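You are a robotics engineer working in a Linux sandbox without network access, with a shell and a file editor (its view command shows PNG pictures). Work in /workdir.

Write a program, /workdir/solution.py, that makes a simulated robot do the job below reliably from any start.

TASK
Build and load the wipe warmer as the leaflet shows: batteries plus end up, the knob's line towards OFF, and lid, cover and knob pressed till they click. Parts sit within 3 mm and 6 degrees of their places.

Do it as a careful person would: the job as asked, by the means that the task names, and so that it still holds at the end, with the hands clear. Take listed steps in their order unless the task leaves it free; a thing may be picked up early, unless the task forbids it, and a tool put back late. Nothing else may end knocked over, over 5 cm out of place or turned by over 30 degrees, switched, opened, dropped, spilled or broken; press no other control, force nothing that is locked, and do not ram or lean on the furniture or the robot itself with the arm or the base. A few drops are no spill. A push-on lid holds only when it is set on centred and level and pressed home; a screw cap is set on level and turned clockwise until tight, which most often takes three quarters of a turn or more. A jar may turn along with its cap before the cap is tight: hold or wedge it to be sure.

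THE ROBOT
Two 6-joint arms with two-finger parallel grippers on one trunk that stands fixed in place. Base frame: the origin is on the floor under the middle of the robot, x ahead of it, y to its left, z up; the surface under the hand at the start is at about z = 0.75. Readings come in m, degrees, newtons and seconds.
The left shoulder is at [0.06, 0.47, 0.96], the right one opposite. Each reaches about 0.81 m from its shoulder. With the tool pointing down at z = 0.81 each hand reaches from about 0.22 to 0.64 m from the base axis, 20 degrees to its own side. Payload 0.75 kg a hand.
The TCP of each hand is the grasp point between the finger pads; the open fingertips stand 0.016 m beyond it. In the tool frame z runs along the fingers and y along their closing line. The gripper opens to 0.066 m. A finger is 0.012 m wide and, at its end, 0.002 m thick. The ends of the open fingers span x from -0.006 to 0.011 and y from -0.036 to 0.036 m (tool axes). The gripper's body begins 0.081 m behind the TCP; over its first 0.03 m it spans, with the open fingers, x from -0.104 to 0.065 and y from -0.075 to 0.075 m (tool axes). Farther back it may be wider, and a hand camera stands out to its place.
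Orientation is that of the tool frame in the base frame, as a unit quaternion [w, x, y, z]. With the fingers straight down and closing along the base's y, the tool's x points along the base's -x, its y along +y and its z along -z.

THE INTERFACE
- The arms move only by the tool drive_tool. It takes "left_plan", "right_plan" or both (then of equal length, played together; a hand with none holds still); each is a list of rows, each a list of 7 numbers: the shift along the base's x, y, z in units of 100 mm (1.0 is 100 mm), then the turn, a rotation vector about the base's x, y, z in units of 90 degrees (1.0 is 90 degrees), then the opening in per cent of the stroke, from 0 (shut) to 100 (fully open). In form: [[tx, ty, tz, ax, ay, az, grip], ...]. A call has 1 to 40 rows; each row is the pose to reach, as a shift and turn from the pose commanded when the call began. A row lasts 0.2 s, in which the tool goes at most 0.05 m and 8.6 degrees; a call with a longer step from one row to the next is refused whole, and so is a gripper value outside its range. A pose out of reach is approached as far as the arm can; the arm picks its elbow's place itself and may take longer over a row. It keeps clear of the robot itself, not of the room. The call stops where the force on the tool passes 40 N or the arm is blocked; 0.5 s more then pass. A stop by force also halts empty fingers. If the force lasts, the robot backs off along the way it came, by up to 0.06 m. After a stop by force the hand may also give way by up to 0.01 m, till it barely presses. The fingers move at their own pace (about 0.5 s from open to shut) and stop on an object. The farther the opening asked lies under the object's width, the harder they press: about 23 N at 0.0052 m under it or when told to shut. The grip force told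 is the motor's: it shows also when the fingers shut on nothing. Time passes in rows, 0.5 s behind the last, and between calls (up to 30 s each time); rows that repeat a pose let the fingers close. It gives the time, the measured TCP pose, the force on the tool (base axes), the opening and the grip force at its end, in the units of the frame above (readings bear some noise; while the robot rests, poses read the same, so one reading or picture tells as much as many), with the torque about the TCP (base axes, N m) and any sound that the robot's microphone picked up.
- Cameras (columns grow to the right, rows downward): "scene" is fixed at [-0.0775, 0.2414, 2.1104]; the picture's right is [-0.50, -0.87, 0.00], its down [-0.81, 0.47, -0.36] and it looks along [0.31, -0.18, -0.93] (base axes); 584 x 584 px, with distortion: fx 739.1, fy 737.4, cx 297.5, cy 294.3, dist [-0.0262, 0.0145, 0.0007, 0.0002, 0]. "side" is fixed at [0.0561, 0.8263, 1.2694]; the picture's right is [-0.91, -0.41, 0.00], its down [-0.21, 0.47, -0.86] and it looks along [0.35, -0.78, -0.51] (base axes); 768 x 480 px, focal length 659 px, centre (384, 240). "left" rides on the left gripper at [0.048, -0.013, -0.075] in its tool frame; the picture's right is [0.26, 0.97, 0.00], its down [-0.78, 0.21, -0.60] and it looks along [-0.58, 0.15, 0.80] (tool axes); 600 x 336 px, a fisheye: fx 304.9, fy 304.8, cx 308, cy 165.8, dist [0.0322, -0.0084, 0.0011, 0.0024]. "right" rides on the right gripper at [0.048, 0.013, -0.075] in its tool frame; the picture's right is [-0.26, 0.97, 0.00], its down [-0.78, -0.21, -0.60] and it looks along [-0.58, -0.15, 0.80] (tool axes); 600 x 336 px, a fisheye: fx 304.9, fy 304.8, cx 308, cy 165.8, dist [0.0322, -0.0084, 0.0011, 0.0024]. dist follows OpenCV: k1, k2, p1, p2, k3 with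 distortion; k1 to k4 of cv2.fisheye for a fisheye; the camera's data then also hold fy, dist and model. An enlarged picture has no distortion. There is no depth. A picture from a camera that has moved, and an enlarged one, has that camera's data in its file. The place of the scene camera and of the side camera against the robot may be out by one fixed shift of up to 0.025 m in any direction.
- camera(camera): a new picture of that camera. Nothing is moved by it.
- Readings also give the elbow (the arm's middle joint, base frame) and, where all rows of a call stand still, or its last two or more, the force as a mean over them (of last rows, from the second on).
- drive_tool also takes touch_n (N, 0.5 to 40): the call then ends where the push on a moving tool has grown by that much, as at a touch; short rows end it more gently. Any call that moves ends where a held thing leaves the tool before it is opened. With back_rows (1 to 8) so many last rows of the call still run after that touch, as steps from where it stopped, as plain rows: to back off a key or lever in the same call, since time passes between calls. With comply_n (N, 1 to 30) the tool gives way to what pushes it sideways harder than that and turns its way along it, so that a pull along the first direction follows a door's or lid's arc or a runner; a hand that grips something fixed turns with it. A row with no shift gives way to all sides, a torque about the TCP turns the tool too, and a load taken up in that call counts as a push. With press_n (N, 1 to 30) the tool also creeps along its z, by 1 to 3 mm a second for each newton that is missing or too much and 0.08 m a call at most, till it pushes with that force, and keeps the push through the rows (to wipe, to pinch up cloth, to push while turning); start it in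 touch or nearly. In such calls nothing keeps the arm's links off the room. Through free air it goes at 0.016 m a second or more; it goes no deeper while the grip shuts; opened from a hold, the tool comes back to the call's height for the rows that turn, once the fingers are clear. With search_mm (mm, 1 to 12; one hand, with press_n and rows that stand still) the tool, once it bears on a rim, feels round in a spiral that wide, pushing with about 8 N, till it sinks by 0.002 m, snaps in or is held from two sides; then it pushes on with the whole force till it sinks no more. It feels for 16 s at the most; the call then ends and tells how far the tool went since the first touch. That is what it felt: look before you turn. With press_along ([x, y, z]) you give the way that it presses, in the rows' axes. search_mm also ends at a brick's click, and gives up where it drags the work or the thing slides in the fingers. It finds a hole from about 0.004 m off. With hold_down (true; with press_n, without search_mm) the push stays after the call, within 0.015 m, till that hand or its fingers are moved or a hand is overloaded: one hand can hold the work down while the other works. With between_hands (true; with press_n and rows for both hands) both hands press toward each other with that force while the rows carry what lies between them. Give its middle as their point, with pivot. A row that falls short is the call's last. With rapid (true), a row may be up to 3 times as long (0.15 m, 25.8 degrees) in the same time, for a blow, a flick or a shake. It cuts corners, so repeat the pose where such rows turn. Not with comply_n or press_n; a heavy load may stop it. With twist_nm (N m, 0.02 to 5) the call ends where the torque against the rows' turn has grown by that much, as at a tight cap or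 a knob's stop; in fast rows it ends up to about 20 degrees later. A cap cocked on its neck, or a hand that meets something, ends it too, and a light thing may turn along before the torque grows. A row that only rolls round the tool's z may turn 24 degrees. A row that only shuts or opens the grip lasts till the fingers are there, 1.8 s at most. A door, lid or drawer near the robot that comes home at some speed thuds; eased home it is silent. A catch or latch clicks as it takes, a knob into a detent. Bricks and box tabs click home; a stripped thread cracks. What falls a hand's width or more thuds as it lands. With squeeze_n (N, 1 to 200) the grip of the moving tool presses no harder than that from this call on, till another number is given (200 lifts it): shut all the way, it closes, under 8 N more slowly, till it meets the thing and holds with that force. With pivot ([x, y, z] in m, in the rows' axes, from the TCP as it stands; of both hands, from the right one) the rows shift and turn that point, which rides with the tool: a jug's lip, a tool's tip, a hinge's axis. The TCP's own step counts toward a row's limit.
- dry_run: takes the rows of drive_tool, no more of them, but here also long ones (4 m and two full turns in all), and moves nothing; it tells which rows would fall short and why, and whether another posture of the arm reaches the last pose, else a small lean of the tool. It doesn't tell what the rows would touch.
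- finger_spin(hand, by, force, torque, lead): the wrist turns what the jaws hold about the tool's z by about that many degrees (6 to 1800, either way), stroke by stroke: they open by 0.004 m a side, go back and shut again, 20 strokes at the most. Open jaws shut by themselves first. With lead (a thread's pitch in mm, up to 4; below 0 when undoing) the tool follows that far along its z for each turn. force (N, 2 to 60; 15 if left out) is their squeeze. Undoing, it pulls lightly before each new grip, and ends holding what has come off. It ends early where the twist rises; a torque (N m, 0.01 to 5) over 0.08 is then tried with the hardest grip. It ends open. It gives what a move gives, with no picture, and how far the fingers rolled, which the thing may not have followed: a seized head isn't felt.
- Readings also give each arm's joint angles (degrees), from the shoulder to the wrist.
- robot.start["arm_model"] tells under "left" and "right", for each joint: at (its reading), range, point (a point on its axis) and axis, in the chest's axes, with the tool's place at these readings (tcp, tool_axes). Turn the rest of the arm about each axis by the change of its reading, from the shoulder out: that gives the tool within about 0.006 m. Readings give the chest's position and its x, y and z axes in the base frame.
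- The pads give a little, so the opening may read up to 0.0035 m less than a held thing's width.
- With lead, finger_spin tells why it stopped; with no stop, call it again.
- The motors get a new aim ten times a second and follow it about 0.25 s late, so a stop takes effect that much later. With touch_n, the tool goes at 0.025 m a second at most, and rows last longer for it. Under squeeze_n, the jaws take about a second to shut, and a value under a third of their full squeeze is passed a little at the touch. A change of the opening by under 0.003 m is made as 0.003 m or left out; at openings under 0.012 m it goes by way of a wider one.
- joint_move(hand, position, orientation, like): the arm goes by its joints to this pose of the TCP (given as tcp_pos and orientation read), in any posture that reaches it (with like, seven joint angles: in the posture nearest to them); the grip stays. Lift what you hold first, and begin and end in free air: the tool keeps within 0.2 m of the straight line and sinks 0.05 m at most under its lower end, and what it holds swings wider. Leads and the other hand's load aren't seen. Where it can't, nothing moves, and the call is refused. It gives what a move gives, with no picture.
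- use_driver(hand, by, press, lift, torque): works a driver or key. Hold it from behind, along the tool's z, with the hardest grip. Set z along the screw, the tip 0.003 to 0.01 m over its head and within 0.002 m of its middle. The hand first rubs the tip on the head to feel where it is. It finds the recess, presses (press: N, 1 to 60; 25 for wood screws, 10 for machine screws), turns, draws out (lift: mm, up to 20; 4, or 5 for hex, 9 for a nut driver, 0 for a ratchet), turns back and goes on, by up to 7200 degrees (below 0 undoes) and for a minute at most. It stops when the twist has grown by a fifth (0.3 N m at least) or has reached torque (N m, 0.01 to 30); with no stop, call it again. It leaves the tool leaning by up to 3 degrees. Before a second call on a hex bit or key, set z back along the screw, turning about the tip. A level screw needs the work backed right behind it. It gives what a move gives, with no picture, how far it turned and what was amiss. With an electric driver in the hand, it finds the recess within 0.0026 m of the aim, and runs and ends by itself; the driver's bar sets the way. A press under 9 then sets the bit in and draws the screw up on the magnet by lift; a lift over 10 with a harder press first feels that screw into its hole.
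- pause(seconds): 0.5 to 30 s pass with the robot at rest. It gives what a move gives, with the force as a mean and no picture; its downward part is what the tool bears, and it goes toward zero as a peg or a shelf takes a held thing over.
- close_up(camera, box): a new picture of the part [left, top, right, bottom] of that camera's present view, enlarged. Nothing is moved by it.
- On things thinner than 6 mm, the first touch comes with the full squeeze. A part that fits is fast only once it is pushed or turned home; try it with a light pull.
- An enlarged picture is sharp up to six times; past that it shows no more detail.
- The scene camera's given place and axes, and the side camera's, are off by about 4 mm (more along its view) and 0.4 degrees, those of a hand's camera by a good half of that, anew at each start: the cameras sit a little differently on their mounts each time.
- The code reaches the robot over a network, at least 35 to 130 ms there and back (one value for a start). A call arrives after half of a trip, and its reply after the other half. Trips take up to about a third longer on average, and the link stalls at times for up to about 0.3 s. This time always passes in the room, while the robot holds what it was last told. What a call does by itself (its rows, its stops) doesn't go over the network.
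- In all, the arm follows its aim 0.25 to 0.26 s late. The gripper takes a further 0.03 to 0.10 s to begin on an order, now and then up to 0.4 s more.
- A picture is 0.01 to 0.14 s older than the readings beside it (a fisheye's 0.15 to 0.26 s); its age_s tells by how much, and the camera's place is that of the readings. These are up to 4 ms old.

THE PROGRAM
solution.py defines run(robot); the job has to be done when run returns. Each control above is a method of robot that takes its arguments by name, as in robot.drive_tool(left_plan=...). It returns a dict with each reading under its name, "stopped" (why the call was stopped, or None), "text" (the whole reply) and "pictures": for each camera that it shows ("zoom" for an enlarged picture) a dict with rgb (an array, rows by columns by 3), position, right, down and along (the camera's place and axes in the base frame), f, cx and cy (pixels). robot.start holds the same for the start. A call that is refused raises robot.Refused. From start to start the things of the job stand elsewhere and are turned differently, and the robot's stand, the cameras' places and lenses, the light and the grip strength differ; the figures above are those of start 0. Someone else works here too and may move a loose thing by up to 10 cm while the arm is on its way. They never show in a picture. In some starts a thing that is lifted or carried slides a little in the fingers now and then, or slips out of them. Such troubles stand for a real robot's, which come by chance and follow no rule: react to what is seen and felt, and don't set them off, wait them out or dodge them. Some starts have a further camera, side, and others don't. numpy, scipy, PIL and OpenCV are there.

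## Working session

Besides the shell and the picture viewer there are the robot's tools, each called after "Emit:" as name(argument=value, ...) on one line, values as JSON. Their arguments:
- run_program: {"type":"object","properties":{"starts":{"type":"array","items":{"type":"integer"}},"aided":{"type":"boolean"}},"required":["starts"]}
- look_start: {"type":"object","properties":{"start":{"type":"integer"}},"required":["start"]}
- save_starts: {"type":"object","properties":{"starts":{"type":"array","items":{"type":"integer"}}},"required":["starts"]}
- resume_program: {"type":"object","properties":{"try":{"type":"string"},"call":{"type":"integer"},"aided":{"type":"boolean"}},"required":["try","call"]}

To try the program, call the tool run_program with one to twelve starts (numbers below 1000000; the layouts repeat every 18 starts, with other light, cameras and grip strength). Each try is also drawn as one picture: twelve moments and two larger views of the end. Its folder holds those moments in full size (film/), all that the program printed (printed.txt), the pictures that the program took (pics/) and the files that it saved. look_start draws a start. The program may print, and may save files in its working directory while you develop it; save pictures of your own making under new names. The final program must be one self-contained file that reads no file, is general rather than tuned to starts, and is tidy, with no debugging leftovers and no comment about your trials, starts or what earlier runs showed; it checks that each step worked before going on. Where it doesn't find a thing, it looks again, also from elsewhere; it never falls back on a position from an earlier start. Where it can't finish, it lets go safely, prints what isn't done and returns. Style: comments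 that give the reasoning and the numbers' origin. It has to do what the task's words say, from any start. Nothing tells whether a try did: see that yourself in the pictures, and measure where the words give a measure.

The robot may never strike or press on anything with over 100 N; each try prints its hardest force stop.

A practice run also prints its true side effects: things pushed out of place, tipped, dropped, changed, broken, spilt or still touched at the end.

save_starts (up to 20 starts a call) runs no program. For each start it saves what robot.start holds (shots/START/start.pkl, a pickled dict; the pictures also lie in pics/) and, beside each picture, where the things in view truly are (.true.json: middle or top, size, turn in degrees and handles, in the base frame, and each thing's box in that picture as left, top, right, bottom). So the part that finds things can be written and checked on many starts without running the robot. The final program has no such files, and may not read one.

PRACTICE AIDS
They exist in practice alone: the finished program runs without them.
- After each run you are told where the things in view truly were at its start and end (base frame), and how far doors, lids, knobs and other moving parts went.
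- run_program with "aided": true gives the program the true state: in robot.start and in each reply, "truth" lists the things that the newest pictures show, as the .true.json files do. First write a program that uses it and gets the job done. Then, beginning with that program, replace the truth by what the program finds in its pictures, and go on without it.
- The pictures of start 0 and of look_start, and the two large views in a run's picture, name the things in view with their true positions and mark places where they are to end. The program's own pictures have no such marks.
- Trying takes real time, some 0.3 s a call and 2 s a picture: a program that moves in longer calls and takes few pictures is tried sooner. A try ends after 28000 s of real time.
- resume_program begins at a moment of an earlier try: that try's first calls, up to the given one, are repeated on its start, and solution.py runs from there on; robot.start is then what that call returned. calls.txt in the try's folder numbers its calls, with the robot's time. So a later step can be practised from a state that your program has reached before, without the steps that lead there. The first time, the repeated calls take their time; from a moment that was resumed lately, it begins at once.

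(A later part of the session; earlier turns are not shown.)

```bash
cd /workdir && cat src/m_transfer.py src/p_job.py
```

```text
# ----------------------------------------------------------------------------
# One part's way from where it lies to its seat.
# ----------------------------------------------------------------------------

CLICK_PUSHES = (10, 16, 22, 27, 32, 36)  # N; a catch takes 2 to 25, and the robot stops at 40
DEEP = 20.0                              # so far inside its hole a part can't miss its seat


class Transfer:
    def __init__(self, bench, part, grasp, seat):
        self.bench, self.part, self.grasp = bench, part, grasp
        self.arm, self.kind = grasp.arm, part.kind
        self.seat = seat @ turn(z=grasp.twist)
        self.origin = part.pose
        self.last_place = part.pose[:3, 3]
        self.held = inv(grasp.pose)       # the part in the tool frame
        self.arm.heard = ""

    def above(self, height):
        """The tool so far up from its grasp, in a direction that passes the gripped faces of a tilted part too."""
        closing = self.part.pose[:3, :3] @ unit(self.grasp.pose[:3, 1] * (1, 1, 0))
        return shift(*height * unit(UP - closing[2] * closing)) @ self.part.pose @ self.grasp.pose

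    def approach(self):
        """Look at the part from just above; tell whether it lies as the grasp was planned for."""
        arm, part = self.arm, self.part
        arm.opening = FULL_OPENING
        arm.travel(self.above(60), self.bench.clear)
        self.bench.see_part(arm.look(), part, (4, 4, 2, 2, 2, 3) if part.astray else (6, 6, 2, 0.7, 0.7, 3))
        change, self.origin = between(self.origin, part.pose), part.pose
        return norm(change[:3]) < 15 and norm(change[3:]) < 12

    def take(self):
        arm, kind = self.arm, self.kind
        goal = self.above(0)
        arm.straddle(self.above(kind.shape.size[2] - kind.tips + 12), goal, self.grasp.width)
        self.bench.see_part(arm.look(), self.part, (2, 2, 2, 0.7, 0.7, 3))
        held = inv(arm.tool) @ self.part.pose
        miss = apply(held, kind.tips * UP) - apply(self.held, kind.tips * UP)
        if norm(miss) > 6:
            raise Trouble(f"the {kind.name} is not between the fingers")
        if norm(miss) > 2.5:
            arm.settle(self.above(0), TIP, 1.2, tries=2)
            held = inv(arm.tool) @ self.part.pose
        self.held = shift(y=-apply(held, kind.tips * UP)[1]) @ held      # the fingers centre it
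        arm.seize(self.grasp.width)
        arm.go(shift(z=60) @ goal, pace=15)
        if not arm.holds(self.grasp.width):
            raise Trouble(f"the {kind.name} has slipped")

    def see_held(self, view, sigma, reaches):
        """Find the part in the fingers. It can slide and swing between them, so if need be look wider."""
        tool, shape = self.arm.tool, self.kind.shape
        guess, tips = tool @ self.held, tool @ shift(*TIP)
        best = fit_edges([view], shape, guess, spread(sigma, tips, guess), reaches=reaches)
        # Mostly it slides straight down. Edges behind it can feign a swing, so that has to fit clearly better.
        for slip, gain in (((1, 0.6, 5, 0.7, 1, 1.5), 0.2), ((5, 0.6, 5, 1, 10, 4), 0.38)):
            if best.score < 0.9:
                far = best_fit([view], shape, guess, spread(slip, tips, guess), (), 16, (12, 6, 3))
                dev(None, 'far', None, best.score, far.score, between(self.held, inv(tool) @ far.pose))  #DEV
                best = far if far.score - best.score > gain * min(1 - best.score, 0.25) else best
        dev(view, 'held', [(self.kind.shape, best.pose)], best.score, best.support, between(self.held, inv(tool) @ best.pose), self.arm.width)  #DEV
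        if best.score < 0.6 or not self.arm.holds(self.grasp.width):
            raise Trouble(f"the {self.kind.name} is not in the fingers as it should be")
        self.part.pose = by_pointer(view, shape, best.pose)
        self.held = inv(tool) @ self.part.pose

    def over(self, height, aside=(0, 0)):
        """The tool's pose that holds the part so high over its seat."""
        return self.bench.housing.pose @ self.seat @ shift(*aside, height) @ inv(self.held)

    def height(self, point=None):
        """How high the part's foot, or another point of the tool frame, is over the seat."""
        point = self.held[:3, 3] if point is None else point
        return apply(inv(self.bench.housing.pose @ self.seat) @ self.arm.tool, point)[2]

    def see_both(self, doubt):
        """One picture shows both part and housing, so the arm's errors drop out."""
        view, yaw = self.arm.look(), 80 / self.kind.shape.size.max()
        self.see_held(view, doubt * np.array([0.6, 0.3, 0.6, 0.5, 0.8, yaw]), (int(5 * doubt), 5, 3))
        self.bench.see_housing(view, apply(self.seat, self.kind.mouth * UP),
                               doubt * np.array([1.2, 1.2, 1, 0.3, 0.3, 0.4]))

    def aim(self, gap, doubt):
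        """Look, and bring the part to a gap over its hole."""
        arm, mouth = self.arm, self.kind.mouth
        self.see_both(doubt)
        if (norm(arm.chain.wrist(self.over(mouth + 4))) > FREE_STRETCH
                or room(self.over(self.kind.drop), arm.width, self.bench.obstacles(self.part)) <= -0.5):
            raise Trouble(f"the {self.kind.name} can't be set in as it is held")
        arm.go(self.over(mouth + gap), pace=6)

    def enter(self):
        """Get the part's foot into its hole.

        The play is about 1 mm, as large as the joints' stick and slip. So the
        part is set down lightly, and if it stays on the rim it is lifted and
        set down again, each time a little farther out along a spiral.
        """
        arm, mouth, neck = self.arm, self.kind.mouth, self.kind.mouth - self.kind.neck
        maybe_drop(self)  #DEV
        arm.travel(self.over(mouth + 24), self.bench.clear + self.kind.tips)
        self.aim(9, 2.5)
        for hop in range(9):
            if hop % 3 == 0:
                self.aim(5, 1.0)
            aside = 0.7 * np.sqrt(max(0, hop - 1)) * np.array([np.cos(2.4 * hop), np.sin(2.4 * hop)])
            arm.settle(self.over(mouth + 4, aside), self.held[:3, 3], 1.0)
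            arm.go(self.over(neck - 6, aside), pace=2.5, free=False)
            dev(None, 'hop', None, hop, (inv(self.bench.housing.pose @ self.seat) @ arm.tool @ self.held)[:3, 3] - neck * UP, arm.force, truth(self.kind))  #DEV
            if self.height() < neck - 2.7:
                return
            arm.go(self.over(mouth + 6), pace=4)
        raise Trouble(f"the {self.kind.name} stays on the rim of its place")

    def lower(self):
        arm, kind = self.arm, self.kind
        # The arm pushes with 1.2 N for each mm that it is held back, so a stage is 15 mm at most.
        start = self.height()
        for goal in np.linspace(start, kind.drop, int(abs(start - kind.drop) / 15) + 2)[1:]:
            arm.go(self.over(goal or -3), pace=5, free=False)
            dev(None, 'down', None, self.height(), arm.force, truth(kind))  #DEV
            # An open catch keeps a part 2 mm up. One that seems to stick near the bottom of a
            # deep hole may just have slid in the fingers; it is let go and felt for afterwards.
            limit = max(goal + (4.5 if kind.clicks else 3), min(kind.drop + 14, kind.mouth - DEEP))
            if not arm.press((6, 12), lambda: self.height() < limit):
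                raise Trouble(f"the {kind.name} sticks {self.height():.0f} mm over its seat")
        for push in CLICK_PUSHES if kind.clicks else ():
            if not arm.clicked() and (push == CLICK_PUSHES[0] or kind.shape.pointer):
                self.trim()
            arm.press([push], arm.clicked)
        arm.release(kind.shape.size[2] - kind.tips + 12)

    def trim(self):
        """A click is for good, so look once more before it; the fluted knob can roll in the fingers at any push."""
        for degrees in (2, 2.5, 3, 4):
            self.see_both(1.0)
            miss = between(self.bench.housing.pose @ self.seat, self.part.pose)
            dev(None, 'trim', None, miss, truth(self.kind))  #DEV
            if norm(miss[:2]) > 4:
                break
            if norm(miss[3:] * (0.7, 0.7, 1.4 if self.kind.shape.pointer else 1)) < degrees or self.arm.clicked():
                return
            self.arm.go(self.over(1.5), self.over(-1), pace=3, free=False)
        raise Trouble(f"the {self.kind.name} does not stand true in its place")

    def press_home(self):
        """Shut fingertips press on the part's top, until it clicks or is felt to be down."""
        arm, kind = self.arm, self.kind
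        top, upright = kind.shape.size[2], arm.tool
        corner = TIP - (np.clip(5 * upright[2, 0], -1, 1) * TIP_WIDTH / 2, 0, 0)    # the lower one, if it leans

        def at(height):
            spot = apply(self.bench.housing.pose @ self.seat, (top + height) * UP)
            return shift(*spot - apply(upright, corner)) @ upright

        def down():
            return self.height(corner) < top + 2.5

        arm.grip(0)
        arm.go(at(kind.drop + 6), at(-2.5), pace=5, free=False)
        dev(None, 'tamp', None, self.height(corner) - top, arm.force, truth(kind))  #DEV
        home = arm.press(CLICK_PUSHES, arm.clicked) if kind.clicks else arm.press((6, 12, 20), down)
        arm.go(at(kind.drop + 15), pace=12)
        if not home:
            raise Trouble(f"the {kind.name} does not go home")

    def inspect(self):
        """Look whether the part sits in its place now that the hand is off it; if in doubt, from higher up."""
        arm, bench = self.arm, self.bench
        for rise in (10, 45, 80):
            arm.go(*arm.raised(arm.tool, bench.clear + rise) or [arm.tool])
            arm.grip(FULL_OPENING)
            view = arm.look()
            self.part.pose = bench.housing.pose @ self.seat
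            bench.see_housing(view, apply(self.seat, self.kind.shape.middle), (2, 2, 2, 0.5, 0.5, 1))
            if bench.sits(view, self.part, self.seat):
                return
        raise Trouble(f"the {self.kind.name} does not sit in its place")

    def put_back(self):
        """Lay a part that is still in the fingers down where it came from."""
        arm = self.arm
        if arm.opening == 0 and arm.width > 1.5 and not arm.clicked():
            tool = self.origin @ self.grasp.pose
            edges = self.kind.shape.edges[:, :3]
            sunk = apply(self.origin, edges)[:, 2].min() - apply(tool @ self.held, edges)[:, 2].min()
            arm.go(*arm.raised(arm.tool, self.bench.clear) or [arm.tool], pace=8, free=False)
            arm.travel(shift(z=sunk + 25) @ tool, self.bench.clear + self.kind.tips + sunk)
            arm.go(shift(z=sunk - 1.5) @ tool, pace=5, free=False)
            arm.release(40)

    def shift_to(self, place):
        """Set the part down somewhere else."""
        self.take()
        self.see_held(self.arm.look(), (1.5, 0.8, 1.5, 1.2, 2, 2), (12, 5, 3))
        self.origin, self.grasp = place, replace(self.grasp, pose=inv(self.held))
        self.put_back()
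        self.part.pose = place

    def bring(self):
        try:
            self.take()
            self.enter()
            self.lower()
        except Trouble:
            self.last_place = self.arm.tool[:3, 3]
            self.put_back()
            raise

    def lodged(self):
        """After a failure and a new survey: whether the part is in its hole and can't be taken out again."""
        for part in self.bench.parts:
            place = (inv(self.bench.housing.pose @ self.seat) @ part.pose)[:3, 3]
            if part.kind is self.kind and norm(place[:2]) < 6 and place[2] < 10 + self.kind.drop / 2:
                self.part = part
                if self.kind.drop:
                    return True
        return self.kind.clicks and self.arm.clicked()

    def come_back(self):
        self.arm.opening = FULL_OPENING
        self.arm.travel(self.over(self.kind.mouth + 30), self.bench.clear)
        self.bench.see_housing(self.arm.look(), self.seat[:3, 3], (3, 3, 2, 0.5, 0.5, 1))

    def finish(self):
        if self.kind.mouth > DEEP or self.kind.clicks and not self.arm.clicked():
            self.press_home()
        self.inspect()


def slide_housing(bench, grasp, path):
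    """Drag the housing along the path. The hand leads the gripped spot; twisting it trims the housing's yaw."""
    arm, housing = grasp.arm, bench.housing
    spot = apply(grasp.pose, TIP)
    arm.opening = FULL_OPENING
    arm.travel(shift(z=60) @ housing.pose @ grasp.pose, bench.clear)
    bench.see_housing(arm.look(), spot, (3, 3, 2, 0.5, 0.5, 1))
    arm.straddle(shift(z=26) @ housing.pose @ grasp.pose, housing.pose @ grasp.pose, grasp.width)
    bench.see_housing(arm.look(), spot, (1, 1, 1, 0.3, 0.3, 0.5))
    arm.settle(housing.pose @ grasp.pose, TIP, 1.5, tries=2)
    arm.seize(grasp.width)
    grip, lag = inv(levelled(housing.pose, bench.level)) @ arm.tool, 0.0

    def leading(angle):
        return shift(*spot) @ turn(z=angle) @ shift(*-spot) @ grip

    def haul(goal):
        last = arm.tool
        arm.haul(goal @ leading(np.clip(lag, -SLIDE_LAG, SLIDE_LAG)))
        view = arm.look()
        # The spot has gone with the fingers; the yaw lies between the old one and the goal's.
        pivot = shift(*apply(housing.pose, spot))
        halfway = pivot @ turn(z=between(housing.pose, goal)[5] / 2) @ inv(pivot) @ housing.pose
        housing.pose = shift(*apply(arm.tool, TIP) - apply(last, TIP)) @ halfway
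        bench.see_housing(view, spot, (1.5, 1.5, 1.5, 0.5, 0.5, 3))
        return yaw_of(inv(housing.pose) @ arm.tool @ inv(grip))

    def distance(goal):
        return norm((apply(goal, spot) - apply(housing.pose, spot))[:2])

    goals = [levelled(goal, bench.level) for goal in path]
    pulls = 0
    while pulls < 7:
        while len(goals) > 1 and distance(goals[0]) < 20:
            goals, pulls = goals[1:], 0
        if distance(goals[0]) < 8 or abs(between(housing.pose, goals[0])[5]) > 25:
            break
        lag, pulls = haul(goals[0]), pulls + 1
        dev(None, 'haul', None, len(goals), housing.pose[:2, 3], yaw_of(housing.pose), between(housing.pose, goals[0])[[0, 1, 5]], lag, arm.width, arm.force, arm.chain.solve(arm.command) - arm.joints)  #DEV
    arm.go(levelled(housing.pose, bench.level) @ grip, pace=8, free=False)
    arm.release(60)
    arm.grip(FULL_OPENING)
    bench.see_housing(arm.look(), spot, (3, 3, 2, 1, 1, 3))


# ----------------------------------------------------------------------------
# The job.
# ----------------------------------------------------------------------------

ATTEMPTS = 7          # for each step
EASY_COST = 2.5       # for a step that costs no more, sliding the housing is not thought about


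class Job:
    def __init__(self, robot):
        self.arms = [Arm(robot, "left"), Arm(robot, "right")]
        self.bench = Bench(robot)
        self.steps = STEPS            # those still to do
        self.transfer = None          # the latest attempt at the present step

    def park(self, but=None):
        """Take the arms out of the way. A stop of either changes the commanded poses of both."""
        adrift = any(arm.adrift for arm in self.arms)
        for arm in self.arms:
            if arm is not but or adrift:
                arm.park(self.bench.clear)
        for arm in self.arms if adrift else ():
            arm.go_to_rest()

    def let_go(self):
        """Free the hands from whatever they are at, and take them away."""
        for arm in self.arms:
            for _ in range(3):
                try:
                    if arm.opening == 0 and not arm.parked:
                        arm.release(20)
                    arm.park(self.bench.clear)
                    break
                except Trouble as trouble:
                    print(f"While withdrawing the {arm.side} hand: {trouble}")

    def calibrate(self, attempt):
        bench = self.bench
        bench.find_large_things(sigma_z=10)
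        before = bench.housing.pose
        calibration = Calibration(bench, self.arms)
        for arm in self.arms:
            calibration.measure(arm)
            self.park()
        by_hands = bench.housing.pose
        dev(None, 'calibrated', None, calibration.worst, self.arms[0].offsets, self.arms[1].offsets, between(before, by_hands))  #DEV
        # All this holds only if the housing stood still meanwhile.
        if calibration.worst > 8 + 2 * attempt or not bench.housing_shows_at(before, 0.7):
            raise Trouble("the views of the housing do not agree")
        error = by_hands[:3, 3] - before[:3, 3]
        bench.scene_error += error
        bench.housing.pose, bench.table.pose[2, 3] = by_hands, by_hands[2, 3]
        for thing in bench.leaflets + bench.trays:
            thing.pose = levelled(shift(*error) @ thing.pose, bench.level)

    # -- Finding the parts ---------------------------------------------------

    def missing(self):
        kinds = [kind for kind, _ in self.steps]
        for part in self.bench.parts:
            kinds.remove(part.kind)
        return kinds

    def hand_views(self, place):
        """Views of a place from three sides, by the nearer hand."""
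        bench = self.bench
        target = np.append(place[:2], bench.level + 35)
        arm = min(self.arms, key=lambda arm: norm(target - arm.chain.shoulder))
        self.park(but=arm)
        arm.opening, views = FULL_OPENING, []
        for sway in (-22, 0, 22):
            pose = viewpoint(arm, target, 220, sway=sway)
            pose = (arm.raised(pose, bench.clear + 20) or [pose])[0]
            if room(pose, FULL_OPENING, bench.obstacles()) > 15:
                arm.travel(pose, bench.clear + 20)
                views.append(arm.look())
        return views

    def likely_places(self, kind):
        """Where a missing part may be: where it was lost, in the housing, on the trays, or anywhere."""
        bench = self.bench
        if self.transfer:
            yield self.transfer.last_place
        yield from (thing.pose[:3, 3] for thing in [bench.housing] + bench.trays)
        self.park()
        fits = []
        for x, y in product((-130, 150), (0, -380, 380)):
            middle = bench.table.pose[:3, 3] + (x, y, 0)
            view = bench.scene(middle, 260)
            for lying in (np.eye(4),) + kind.toppled:
                fits += search(view, kind, middle, (220, 220), bench.obstacles(), 3, lying)
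        yield from (thing.pose[:3, 3] for thing in strongest([(kind, fit) for fit in fits], [kind] * 4, 0.4))

    def find_parts(self, distrust):
        """Find the parts on the trays. After a failure those that are due may lie askew, so they are hunted for."""
        bench, kind = self.bench, self.steps[0][0]
        bench.parts = []
        wanted, finds = self.missing(), []
        self.park()
        for tray in bench.trays:
            finds += bench.find_parts(bench.scene(tray.pose[:3, 3], 230), tray.pose[:3, 3], wanted)
        found = strongest(finds, wanted, 0.72)
        bench.parts = [part for part in found if not (distrust and part.kind is kind)]
        dev(None, 'found', None, [k.name for k in self.missing()], min((f.score for k, f in finds if any(f.pose is p.pose for p in bench.parts)), default=0), len(bench.trays), len(bench.leaflets))  #DEV
        dev(None, 'loose', None, loose(self.steps[0][0]))  #DEV
        if kind in self.missing():
            leads = [part.pose[:3, 3] for part in found if part not in bench.parts]
            bench.parts += [Thing(kind, bench.on_ground(part), True) for part in self.hunt_for(kind, leads)]

    def hunt_for(self, kind, leads):
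        """Look at place after place, until the missing parts of this kind show beyond doubt."""
        bench, finds = self.bench, []
        wanted = [kind] * self.missing().count(kind)
        known = bench.parts + [Thing(done, bench.housing.pose @ seat) for done, seat in STEPS[:-len(self.steps)]]
        for place in chain(leads, self.likely_places(kind)):
            views, middle = self.hand_views(place), np.append(place[:2], bench.level)
            mark = len(finds)  #DEV
            finds += [(kind, fit) for fit in hunt(views, kind, middle, 150, bench.obstacles(bench.table, *bench.trays))
                      if not any(map(Thing(kind, fit.pose).coincides, known))]
            save_case(views, kind, middle, bench, self.steps, finds[mark:])  #DEV
            if len(strongest(finds, wanted, 0.8)) == len(wanted):
                break
        return strongest(finds, wanted, 0.65)

    # -- The steps -----------------------------------------------------------

    def choose(self, whim):
        """The part and the grasp for the next step; the housing is slid first where that pays."""
        bench, kind = self.bench, self.steps[0][0]
        for slides_left in (4, 3, 2, 1, 0):
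            bench.housing.pose = levelled(bench.housing.pose, bench.level)
            ahead = choices_ahead(bench, self.arms, self.steps)
            if not ahead or ahead[0].part.kind is not kind:
                raise Trouble(f"no {kind.name} was found")
            # The lid covers the housing's walls, so before it goes on all later steps count.
            costs = [choices.least(bench.housing.pose[None])[0] for choices in (ahead if kind is LID else ahead[:1])]
            plan = slides_left and max(costs) > EASY_COST and plan_slide(bench, self.arms, ahead, whim)
            if not plan:
                break
            dev(None, '== slide', None, plan[0].arm.side, apply(plan[0].pose, TIP), 180 - tilt_of(plan[0].pose), between(bench.housing.pose, plan[1][-1]))  #DEV
            self.park(but=plan[0].arm)
            slide_housing(bench, *plan)
        grasp = ahead[0].best(bench.housing.pose, whim)
        dev(None, '=====', None, kind.name, grasp.arm.side, grasp.cost, 180 - tilt_of(grasp.pose), grasp.width)  #DEV
        if np.isinf(grasp.cost):
            raise Trouble(f"neither arm can bring the {kind.name} to its place")
        return ahead[0].part, grasp

    def stand_up(self, part, seat):
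        for _ in range(4):
            if tilt_of(part.pose) > 45:
                grasp, place = plan_righting(self.bench, self.arms, part)
                dev(None, '== right', None, grasp.arm.side, grasp.cost, 180 - tilt_of(grasp.pose), place[:3, 3], tilt_of(place))  #DEV
                self.transfer = Transfer(self.bench, part, grasp, seat)
                self.park(but=grasp.arm)
                if self.transfer.approach():
                    self.transfer.shift_to(place)

    def step(self, attempt):
        bench, (kind, seat) = self.bench, self.steps[0]
        if attempt:
            bench.find_large_things(sigma_z=1.5)
        if attempt or kind in self.missing():
            self.find_parts(distrust=attempt > 0)
        if self.transfer and self.transfer.lodged():
            self.park(but=self.transfer.arm)
            self.transfer.come_back()
        else:
            for part in bench.parts:
                if part.kind is kind and kind.toppled:
                    self.stand_up(part, seat)
            for _ in range(3):
                self.transfer = Transfer(bench, *self.choose(max(0, attempt - 1)), seat)
                self.park(but=self.transfer.arm)
                if self.transfer.approach():
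                    break
            self.transfer.bring()
        self.transfer.finish()
        bench.parts = [part for part in bench.parts if part is not self.transfer.part]
        bench.housing.kind.shape.add(kind.shape, seat[:3, 3], 1.0 if kind.clicks else 0.4)
        self.steps, self.transfer = self.steps[1:], None

    def persist(self, title, action):
        """Try until the action works; after a failure the hands withdraw and everything is looked at anew."""
        for attempt in range(ATTEMPTS):
            try:
                action(attempt)
                return True
            except Exception as trouble:      # a refused call or a degenerate fit must not leave a hand stuck either
                if not isinstance(trouble, Trouble): print(__import__('traceback').format_exc())  #DEV
                print(f"{title}, attempt {attempt + 1}: {trouble}")
                self.let_go()
        return False

    def do(self):
        for arm in self.arms:
            arm.go_to_rest()
        going = self.persist("Calibration", self.calibrate)
        while going and self.steps:
            going = self.persist(self.steps[0][0].name.capitalize(), self.step)
        self.let_go()
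        if self.steps:
            print("Not done, these are not in:", ", ".join(kind.name for kind, _ in self.steps))
        else:
            print("The wipe warmer is built and loaded.")


def run(robot):
    robot = Spy(robot)  #DEV
    Job(robot).do()
    finale(robot)  #DEV
```

```bash
cd /workdir && cat src/a_base.py src/c_parts.py src/j_bench.py
```

```text
import copy
from dataclasses import dataclass, replace
from itertools import chain, product

import cv2
import numpy as np
from scipy.optimize import least_squares
from scipy.sparse import coo_matrix
from scipy.sparse.csgraph import dijkstra
from scipy.spatial import ConvexHull, cKDTree
from scipy.spatial.transform import Rotation

# ----------------------------------------------------------------------------
# Poses. Lengths are in mm, angles in degrees, poses are 4 x 4 matrices.
# ----------------------------------------------------------------------------

RAD = np.pi / 180
UP = np.array([0.0, 0.0, 1.0])


def shift(x=0.0, y=0.0, z=0.0):
    pose = np.eye(4)
    pose[:3, 3] = x, y, z
    return pose


def turn(x=0.0, y=0.0, z=0.0):
    """The turn by this rotation vector."""
    pose = np.eye(4)
    pose[:3, :3] = cv2.Rodrigues(np.array([x, y, z], float) * RAD)[0]
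    return pose


def flat(x, y, z, yaw):
    """The pose of a thing that stands level."""
    return shift(x, y, z) @ turn(z=yaw)


def levelled(pose, z):
    return flat(*pose[:2, 3], z, yaw_of(pose))


def inv(pose):
    out = np.eye(4)
    out[:3, :3] = pose[:3, :3].T
    out[:3, 3] = -out[:3, :3] @ pose[:3, 3]
    return out


def apply(pose, points):
    return np.asarray(points, float) @ pose[:3, :3].T + pose[:3, 3]


def moved(pose, step):
    """The pose after a shift (step[:3]) and a turn about its own origin (step[3:])."""
    out = turn(*step[3:]) @ pose
    out[:3, 3] = pose[:3, 3] + step[:3]
    return out


def between(start, end):
    """The step for which moved(start, step) is end."""
    spin = Rotation.from_matrix(end[:3, :3] @ start[:3, :3].T).as_rotvec(degrees=True)
    return np.concatenate([end[:3, 3] - start[:3, 3], spin])


def yaw_of(pose):
    return np.arctan2(pose[1, 0], pose[0, 0]) / RAD


def tilt_of(pose):
    return np.arccos(np.clip(pose[2, 2], -1, 1)) / RAD


def wrap(angle, period=360.0):
    return (angle + period / 2) % period - period / 2


def norm(vectors):
    return np.linalg.norm(vectors, axis=-1)


def unit(vectors):
    return vectors / np.maximum(norm(vectors), 1e-9)[..., None]


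def spread(sigma, frame, pose):
    """A pose's errors as columns, where they are independent shifts and turns of another frame."""
    axes = frame[:3, :3]
    swing = np.cross(axes.T, pose[:3, 3] - frame[:3, 3]).T * RAD
    return np.block([[axes, swing], [np.zeros((3, 3)), axes]]) * np.asarray(sigma, float)


class Trouble(Exception):
    """A step did not go as it should."""


# ----------------------------------------------------------------------------
# The kit. Its sizes were measured in close pictures, to about 0.3 mm.
# ----------------------------------------------------------------------------

CAVITY_X = -38.0     # middle of the housing's cavity; the control block lies towards +x
CONTROL_X = 75.0
WELL_X = 35.1        # the tub's two wells lie this far either side of its middle
RIM_Z = 64.0
SHAFT_Y = -35.8
TRAY_FLOOR = 4.0


def housing_shape():
    shape = Shape((226, 116, 76))
    cavity, bay, shaft = (CAVITY_X, 0), (CONTROL_X, 20), (CONTROL_X, SHAFT_Y)
    shape.ring(150, 116, 9, RIM_Z, cavity, keep=lambda x, y: x < 35)
    shape.ring(76, 116, 0, RIM_Z, (CONTROL_X, 0), keep=lambda x, y: x > 38)
    shape.ring(133, 99, 0, 62.8, cavity, inner=True)
    shape.ring(136.2, 102.2, 0, RIM_Z, cavity, up=0, weight=0.5)
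    shape.ring(226, 116, 8, 0, up=-1, bevel=0.5, weight=0.3)
    shape.corners(150, 116, 9, 5, 63, cavity, weight=0.6)
    shape.ring(36, 66.6, 3, 70, bay, bevel=0.7, weight=0.7)
    shape.ring(29.7, 60.8, 0, 70, bay, bevel=0.7, inner=True, weight=0.7)
    shape.ring(36, 66.6, 3, RIM_Z, bay, up=-1, weight=0.5)
    for y in (5, 35):
        shape.ring(27, 27, 13.5, RIM_Z, (CONTROL_X, y), inner=True)
    shape.ring(8, 8, 4, 76, shaft, bevel=0.8)
    shape.corners(8, 8, 4, 65, 75, shaft)
    shape.walls(150, 116, 9, 8.3, 0, 62.7, cavity)
    shape.walls(150, 116, 9, 6.7, 0, RIM_Z, cavity)
    shape.block(226, 116, 9, 0, 8)
    shape.block(76, 116, 0, 0, RIM_Z, (CONTROL_X, 0))
    shape.walls(35.8, 66.4, 3, 2.8, 60, 70, bay)
    shape.block(7.6, 7.6, 3.8, 60, 76, shaft)
    shape.paint("white", RIM_Z, [(x, y) for x in (45, 105) for y in (-52, 0, 52)])
    return shape


def heater_shape():
    shape = Shape((131, 97, 26))
    shape.ring(131, 97, 4, 4, bevel=0.6)
    shape.ring(5, 60, 0, 26, bevel=1)
    shape.ring(5, 60, 0, 4, up=-1, weight=0.3)
    shape.corners(5, 60, 1, 4, 25)
    shape.block(131, 97, 4, 0, 4)
    shape.block(4.9, 59.9, 1, 0, 26)
    shape.paint("metal", 4, [(x, y) for x in (-50, -25, 25, 50) for y in (-35, 0, 35)])
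    return shape


def tub_shape():
    shape = Shape((131, 97, 44))
    for well in ((-WELL_X, 0), (WELL_X, 0)):
        shape.ring(60.8, 97, 3, 44, well, keep=lambda x, y: abs(x) > 6)
        shape.ring(55, 91.3, 1, 42.8, well, inner=True)
        shape.ring(57.4, 93.7, 1, 44, well, up=0, weight=0.5)
        shape.ring(60.8, 97, 3, 0, well, bevel=0.5, up=-1, weight=0.5)
        shape.corners(60.8, 97, 3, 1, 43, well)
        shape.walls(60.8, 97, 3, 2.8, 0, 42.7, well)
        shape.block(60.8, 97, 3, 0, 3, well)
    shape.block(12, 94, 0, 30, 44)
    shape.paint("purple", 44, [(x, y) for x in (-35, 0, 35) for y in (-30, 0, 30)])
    return shape


def stack_shape():
    shape = Shape((53, 89, 30))
    shape.ring(53, 89, 4, 30)
    shape.ring(53, 89, 4, 0, up=-1, weight=0.5)
    shape.corners(53, 89, 4, 1, 29)
    shape.block(52.9, 88.9, 4, 0, 30)
    # A press plate has the same outline; half of the spots lie where that has its hole.
    shape.paint("white", 30, [(k * x, k * y) for k in (1, 3.5) for x in (-4, 4) for y in (-10, 0, 10)])
    return shape


def plate_shape():
    shape = Shape((53, 89, 15), step=2)
    shape.ring(53, 89, 0, 3, bevel=0.3)
    shape.ring(22, 44, 5, 15, bevel=0.7)
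    shape.ring(16, 38, 2.5, 15, bevel=0.7, inner=True)
    shape.ring(22, 44, 5, 3, up=-1, weight=0.3)
    shape.block(53, 89, 0, 0, 3)
    shape.walls(21.9, 43.9, 5, 2.9, 0, 15)
    shape.paint("metal", 3, [(x, y) for x in (-19, 19) for y in (-36, -12, 12, 36)])
    return shape


def lid_shape():
    shape = Shape((146, 112, 32))
    shape.ring(146, 112, 8, 10, bevel=0.7)
    shape.ring(146, 112, 8, 6, bevel=0.7, up=-1)
    for x in (-35, 35):
        shape.ring(22, 48, 10, 11.5, (x, 0), up=0)
    shape.ring(12, 60, 2, 32, bevel=2, weight=0.5)
    shape.block(146, 112, 8, 6, 10)
    shape.block(11.9, 59.9, 2, 10, 32)
    shape.paint("purple", 10, [(x, y) for x in (-60, -16, 16, 60) for y in (-44, 0, 44)])
    return shape


def battery_shape():
    shape = Shape((26, 26, 50), step=1.5)
    shape.ring(26, 26, 13, 47.4, bevel=0.4)
    shape.ring(26, 26, 13, 33.8, up=0)        # the green band marks the plus end
    shape.ring(26, 26, 13, 0, up=-1, bevel=0.4)
    shape.ring(7, 7, 3.5, 50, bevel=0.5)
    shape.corners(26, 26, 13, 1, 47)
    shape.block(25.8, 25.8, 12.9, 0, 47.4)
    shape.paint("green", 42, outline(16, 16, 8, 6)[0])
    return shape


def cover_shape():
    shape = Shape((43, 74, 20), step=2)
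    shape.ring(43, 74, 3, 20, bevel=1)
    shape.ring(43, 74, 3, 0, up=-1, bevel=0.3, weight=0.5)
    shape.corners(43, 74, 3, 1, 19)
    shape.block(42.9, 73.9, 3, 0, 20)
    shape.paint("purple", 20, [(x, y) for x in (-14, 0, 14) for y in (-28, -10, 10, 28)])
    return shape


def knob_shape():
    shape = Shape((28, 28, 18), step=1.2)
    shape.ring(26.1, 26.1, 13.05, 17.2)
    shape.ring(28.6, 28.6, 14.3, 0, up=-1, weight=0.5)
    shape.corners(27.1, 27.1, 13.55, 2, 15, weight=0.5)
    shape.pointer = Shape(shape.size, step=0.5)
    for x in (-1.5, 1.5):                     # the white line points along the knob's -y
        shape.line((x, -1.7, 17.3), (x, -13.2, 17.3), weight=2)
        shape.pointer.line((x, -3, 17.3), (x, -12, 17.3), weight=8)
    shape.line((-1.2, -1.7, 17.3), (1.2, -1.7, 17.3), weight=2)
    shape.block(25.9, 25.9, 12.95, 0, 17.2)
    shape.paint("dark", 17.2, [(-8, -3), (8, -3), (-6, 6), (6, 6), (0, 4), (0, 9)])
    return shape


def tray_shape():
    shape = Shape((270, 300, 14), step=5)
    shape.ring(270, 300, 14, 13)
    shape.walls(269.9, 299.9, 14, 6, 0, 13)
    shape.block(268, 298, 14, 0, TRAY_FLOOR - 2)
    shape.paint("tray", 13, outline(262, 292, 14, 40)[0])
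    return shape


def leaflet_shape():
    """A page that leans back by 30 degrees, towards +y; the origin is on its lower edge."""
    shape = Shape((420, 306, 265), step=8)
    corners = [(-210, 0, 1), (210, 0, 1), (210, 153, 265), (-210, 153, 265)]
    for k in range(4):
        shape.line(corners[k - 1], corners[k])
    for y in np.arange(5, 150, 10.0):
        shape.block(420, 10, 0, 0, (y - 5) * 265 / 153 + 0.5, (0, y))
    shape.paint("white", 7, [(x, 4) for x in range(-200, 201, 40)])
    return shape


def table_shape():
    shape = Shape((3000, 3000, 0))
    shape.block(3000, 3000, 0, -30, -2)       # a little low, so that it hides no foot edge
    return shape


@dataclass(eq=False)
class Kind:
    name: str
    shape: Shape
    symmetry: float = 360.0    # it looks the same after this turn
    grips: tuple = ()          # (direction in its own frame, width) along which the fingers may close
    tips: float = 0.0          # height of the fingertips over its foot
    mouth: float = 0.0         # height of its foot over its seat where it meets its hole
    neck: float = 0.0          # how far under that the hole is narrowest
    drop: float = 0.0          # height of its foot over its seat where the fingers have to let go
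    clicks: bool = False
    toppled: tuple = ()        # how else it may lie after a fall, and still be picked up


def round_grips(width):
    return tuple((direction, width) for direction in range(0, 180, 30))


TABLE = Kind("table", table_shape())
HOUSING = Kind("housing", housing_shape())
TRAY = Kind("tray", tray_shape(), 180)
LEAFLET = Kind("leaflet", leaflet_shape())
HEATER = Kind("heater plate", heater_shape(), 180, ((0, 5),), tips=9, mouth=56)
TUB = Kind("twin tub", tub_shape(), 180, ((0, 15.2),), tips=27, mouth=52)
# No finger fits beside a stack or a battery in its well, so these slide the last bit.
STACK = Kind("wipe stack", stack_shape(), 180, ((0, 53),), tips=18.5, mouth=40, drop=32)
PLATE = Kind("press plate", plate_shape(), 180, ((0, 22), (90, 44)), tips=5.5, mouth=10)
LID = Kind("lid", lid_shape(), 180, ((0, 12),), tips=15, mouth=6, clicks=True)
BATTERY = Kind("battery", battery_shape(), 30, round_grips(26), tips=33, mouth=42, neck=6, drop=13,
               toppled=(shift(y=25, z=13) @ turn(x=90),))
COVER = Kind("battery cover", cover_shape(), 180, ((0, 43),), tips=7, mouth=6, clicks=True)
KNOB = Kind("knob", knob_shape(), 360, round_grips(27), tips=6, mouth=12, clicks=True)

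# The leaflet's steps in their order, each with its seat in the housing. OFF is
# printed on the housing's -y side, so the knob sits with the housing's own yaw.
STEPS = (
    (HEATER, shift(CAVITY_X, 0, 8)),
    (TUB, shift(CAVITY_X, 0, 12)),
    (STACK, shift(CAVITY_X - WELL_X, 0, 15.5)),
    (STACK, shift(CAVITY_X + WELL_X, 0, 15.5)),
    (PLATE, shift(CAVITY_X - WELL_X, 0, 45.5)),
    (PLATE, shift(CAVITY_X + WELL_X, 0, 45.5)),
    (LID, shift(CAVITY_X, 0, 58)),
    (BATTERY, shift(CONTROL_X, 5, 28)),
    (BATTERY, shift(CONTROL_X, 35, 28)),
    (COVER, shift(CONTROL_X, 20, RIM_Z)),
    (KNOB, shift(CONTROL_X, SHAFT_Y, RIM_Z)),
)


# ----------------------------------------------------------------------------
# The bench: what stands where.
# ----------------------------------------------------------------------------

TABLE_HEIGHT = 750.0                           # from the robot's description
WORK_MIDDLE, WORK_HALF = (470, 0), (320, 600)  # the part of the table that the arms can get at
SCENE_PIXELS = 584


@dataclass(eq=False)
class Thing:
    kind: Kind
    pose: np.ndarray
    astray: bool = False       # it had to be hunted for, so it may lie askew or on something

    def overlaps(self, other):
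        """Whether the middle of either lies within the other's footprint."""
        return any((np.abs(apply(inv(a.pose) @ b.pose, b.kind.shape.middle) - a.kind.shape.middle)
                    < a.kind.shape.size / 2 + (6, 6, 30)).all() for a, b in ((self, other), (other, self)))

    def coincides(self, other):
        return norm(self.pose[:3, 3] - other.pose[:3, 3]) < 12 and other.kind is self.kind


def strongest(finds, wanted, least):
    """Things of the wanted kinds, from the best (kind, fit) finds that are not in each other's place."""
    wanted, things = list(wanted), []
    for kind, fit in sorted(finds, key=lambda find: -find[1].score ** 3 * find[1].support ** 0.5):
        thing = Thing(kind, fit.pose)
        if kind in wanted and fit.score > least and not any(map(thing.overlaps, things)):
            wanted.remove(kind)
            things.append(thing)
    return things


class Bench:
    def __init__(self, robot):
        self.robot = robot
        self.scene_error = np.zeros(3)     # the scene camera's true place less its given one
        self.table = Thing(TABLE, shift(*WORK_MIDDLE, TABLE_HEIGHT))
        # The housing's shape grows by each part that goes in.
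        self.housing = Thing(replace(HOUSING, shape=housing_shape()), self.table.pose)
        self.leaflets, self.trays, self.parts = [], [], []

    @property
    def level(self):
        return self.table.pose[2, 3]

    @property
    def clear(self):
        """A level at which fingertips pass over everything; the lid's handle, the highest, ends at 90."""
        return self.level + 108

    def obstacles(self, *apart):
        things = [self.table, self.housing] + self.leaflets + self.trays + self.parts
        return [(thing.kind.shape, thing.pose) for thing in things if thing not in apart]

    def on_ground(self, part):
        """The part's pose, raised if it seems sunk into the table or a tray."""
        in_tray = any(map(part.overlaps, self.trays))
        lowest = apply(part.pose, np.vstack([part.kind.shape.edges[:, :3], np.zeros(3)]))[:, 2].min()
        return shift(z=max(0.0, self.level + TRAY_FLOOR * in_tray - lowest)) @ part.pose

    def scene(self, middle=None, half=0.0):
        """The scene camera's whole view, or so many mm round a point of it."""
        box = np.array([0, 0, SCENE_PIXELS, SCENE_PIXELS])
        if middle is not None:
            whole = self.robot.start["pictures"]["scene"]
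            x, y, depth = apply(inv(camera_pose(whole)), middle - self.scene_error)
            pixel = np.array([x, y]) * whole["f"] / depth + (whole["cx"], whole["cy"])
            half = min(round(half * whole["f"] / depth), SCENE_PIXELS // 2)
            box = np.tile(np.clip(pixel.round(), half, SCENE_PIXELS - half), 2) + (-half, -half, half, half)
        picture = self.robot.close_up(camera="scene", box=list(map(int, box)))["pictures"]["zoom"]
        return View(picture, shift(*self.scene_error) @ camera_pose(picture))

    def find_large_things(self, sigma_z):
        """Find the leaflet, the trays and the housing in the scene; the arms must be out of the way."""
        view, middle = self.scene(), self.table.pose[:3, 3]

        def best(kind, count, least, others=()):
            fits = search(view, kind, middle, WORK_HALF, others, count + 4, sigma_z=0.6 * sigma_z)
            return strongest([(kind, fit) for fit in fits], [kind] * count, least)

        self.leaflets, self.trays = best(LEAFLET, 1, 0.8), best(TRAY, 2, 0.7)
        for thing in self.leaflets + self.trays:
            thing.pose = levelled(thing.pose, self.level)
        kind, others = self.housing.kind, self.obstacles(self.housing, *self.parts)
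        for rough in best(kind, 2, 0.5, others):
            place = rough.pose[:3, 3]
            near = self.scene(place, 230)
            fits = search(near, kind, place, (20, 20), others, sigma_z=sigma_z)
            dev(near, 'findh', [(kind.shape, f.pose) for f in fits[:1]], [round(f.score, 2) for f in fits])  #DEV
            for found in strongest([(kind, fit) for fit in fits], [kind], 0.7):
                self.housing.pose = found.pose
                return
        # A fallen part may cover many of its edges.
        if not self.housing_shows_at(self.housing.pose, 0.45):
            raise Trouble("the housing was not found")

    def housing_shows_at(self, pose, least):
        view, shape = self.scene(pose[:3, 3], 230), self.housing.kind.shape
        fit = fit_edges([view], shape, pose, np.diag([3, 3, 0.3, 0.1, 0.1, 1]))
        dev(view, 'still', [(shape, fit.pose)], fit.score, between(pose, fit.pose))  #DEV
        return fit.score > least and norm(between(pose, fit.pose)) < 4

    def find_parts(self, view, middle, kinds):
        """All likely (kind, fit) finds of these kinds, on or beside a tray."""
        middle = np.append(middle[:2], self.level + TRAY_FLOOR)
        return [(kind, fit) for kind in dict.fromkeys(kinds)
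                for fit in search(view, kind, middle, (220, 220), self.obstacles(*self.parts))
                if not self.housing.overlaps(Thing(kind, fit.pose))]

    def see_housing(self, view, spot, sigma):
        """Bring the housing's pose up to date from a hand's view; sigma is its doubt about a spot of it."""
        housing = self.housing
        for wider, tries in ((1, 6), (3, 40)):
            errors = spread(np.multiply(sigma, (wider, wider, 1, 1, 1, wider)),
                            housing.pose @ shift(*spot), housing.pose)
            fit = best_fit([view], housing.kind.shape, housing.pose, errors, self.obstacles(housing), tries,
                           (8 + 6 * wider, 10, 5, 3))
            dev(view, 'hous', [(housing.kind.shape, fit.pose)], fit.score, fit.support, between(housing.pose @ shift(*spot), fit.pose @ shift(*spot)))  #DEV
            if fit.score > 0.65:
                housing.pose = fit.pose
                return
        raise Trouble("the housing is not where it was expected")

    def see_part(self, view, part, sigma):
        """Bring a loose part's pose up to date from a hand's view.

        Where the part is expected its edges are proof enough; from so near, glare can take its colour.
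        """
        shape, others = part.kind.shape, self.obstacles(part)
        errors = spread(sigma, shift(*apply(part.pose, shape.middle)), part.pose)
        fit = best_fit([view], shape, part.pose, errors, others, tries=20)
        dev(view, 'part', [(shape, fit.pose)], fit.score, fit.support, between(part.pose, fit.pose))  #DEV
        if fit.score < 0.62:
            raise Trouble(f"the {part.kind.name} is not where it was expected")
        part.pose = by_pointer(view, shape, fit.pose)

    def sits(self, view, part, seat):
        """Whether the view shows the part in its seat. One picture tells height poorly; that is felt."""
        shape, pose = part.kind.shape, self.housing.pose @ seat
        top = shift(z=shape.size[2])
        errors = spread((1, 1, 2, 1, 1, 3), pose @ top, pose)
        fit = judged([view], shape, fit_edges([view], shape, pose, errors, self.obstacles(part), (7, 4, 3)))
        miss = between(pose @ top, by_pointer(view, shape, fit.pose) @ top)
        dev(view, 'sits', [(shape, fit.pose)], fit.score, fit.support, miss, truth(part.kind))  #DEV
        return fit.score > 0.55 and norm(miss[:2]) < 3 and miss[2] < 4.5 and norm(miss[3:]) < 6
```

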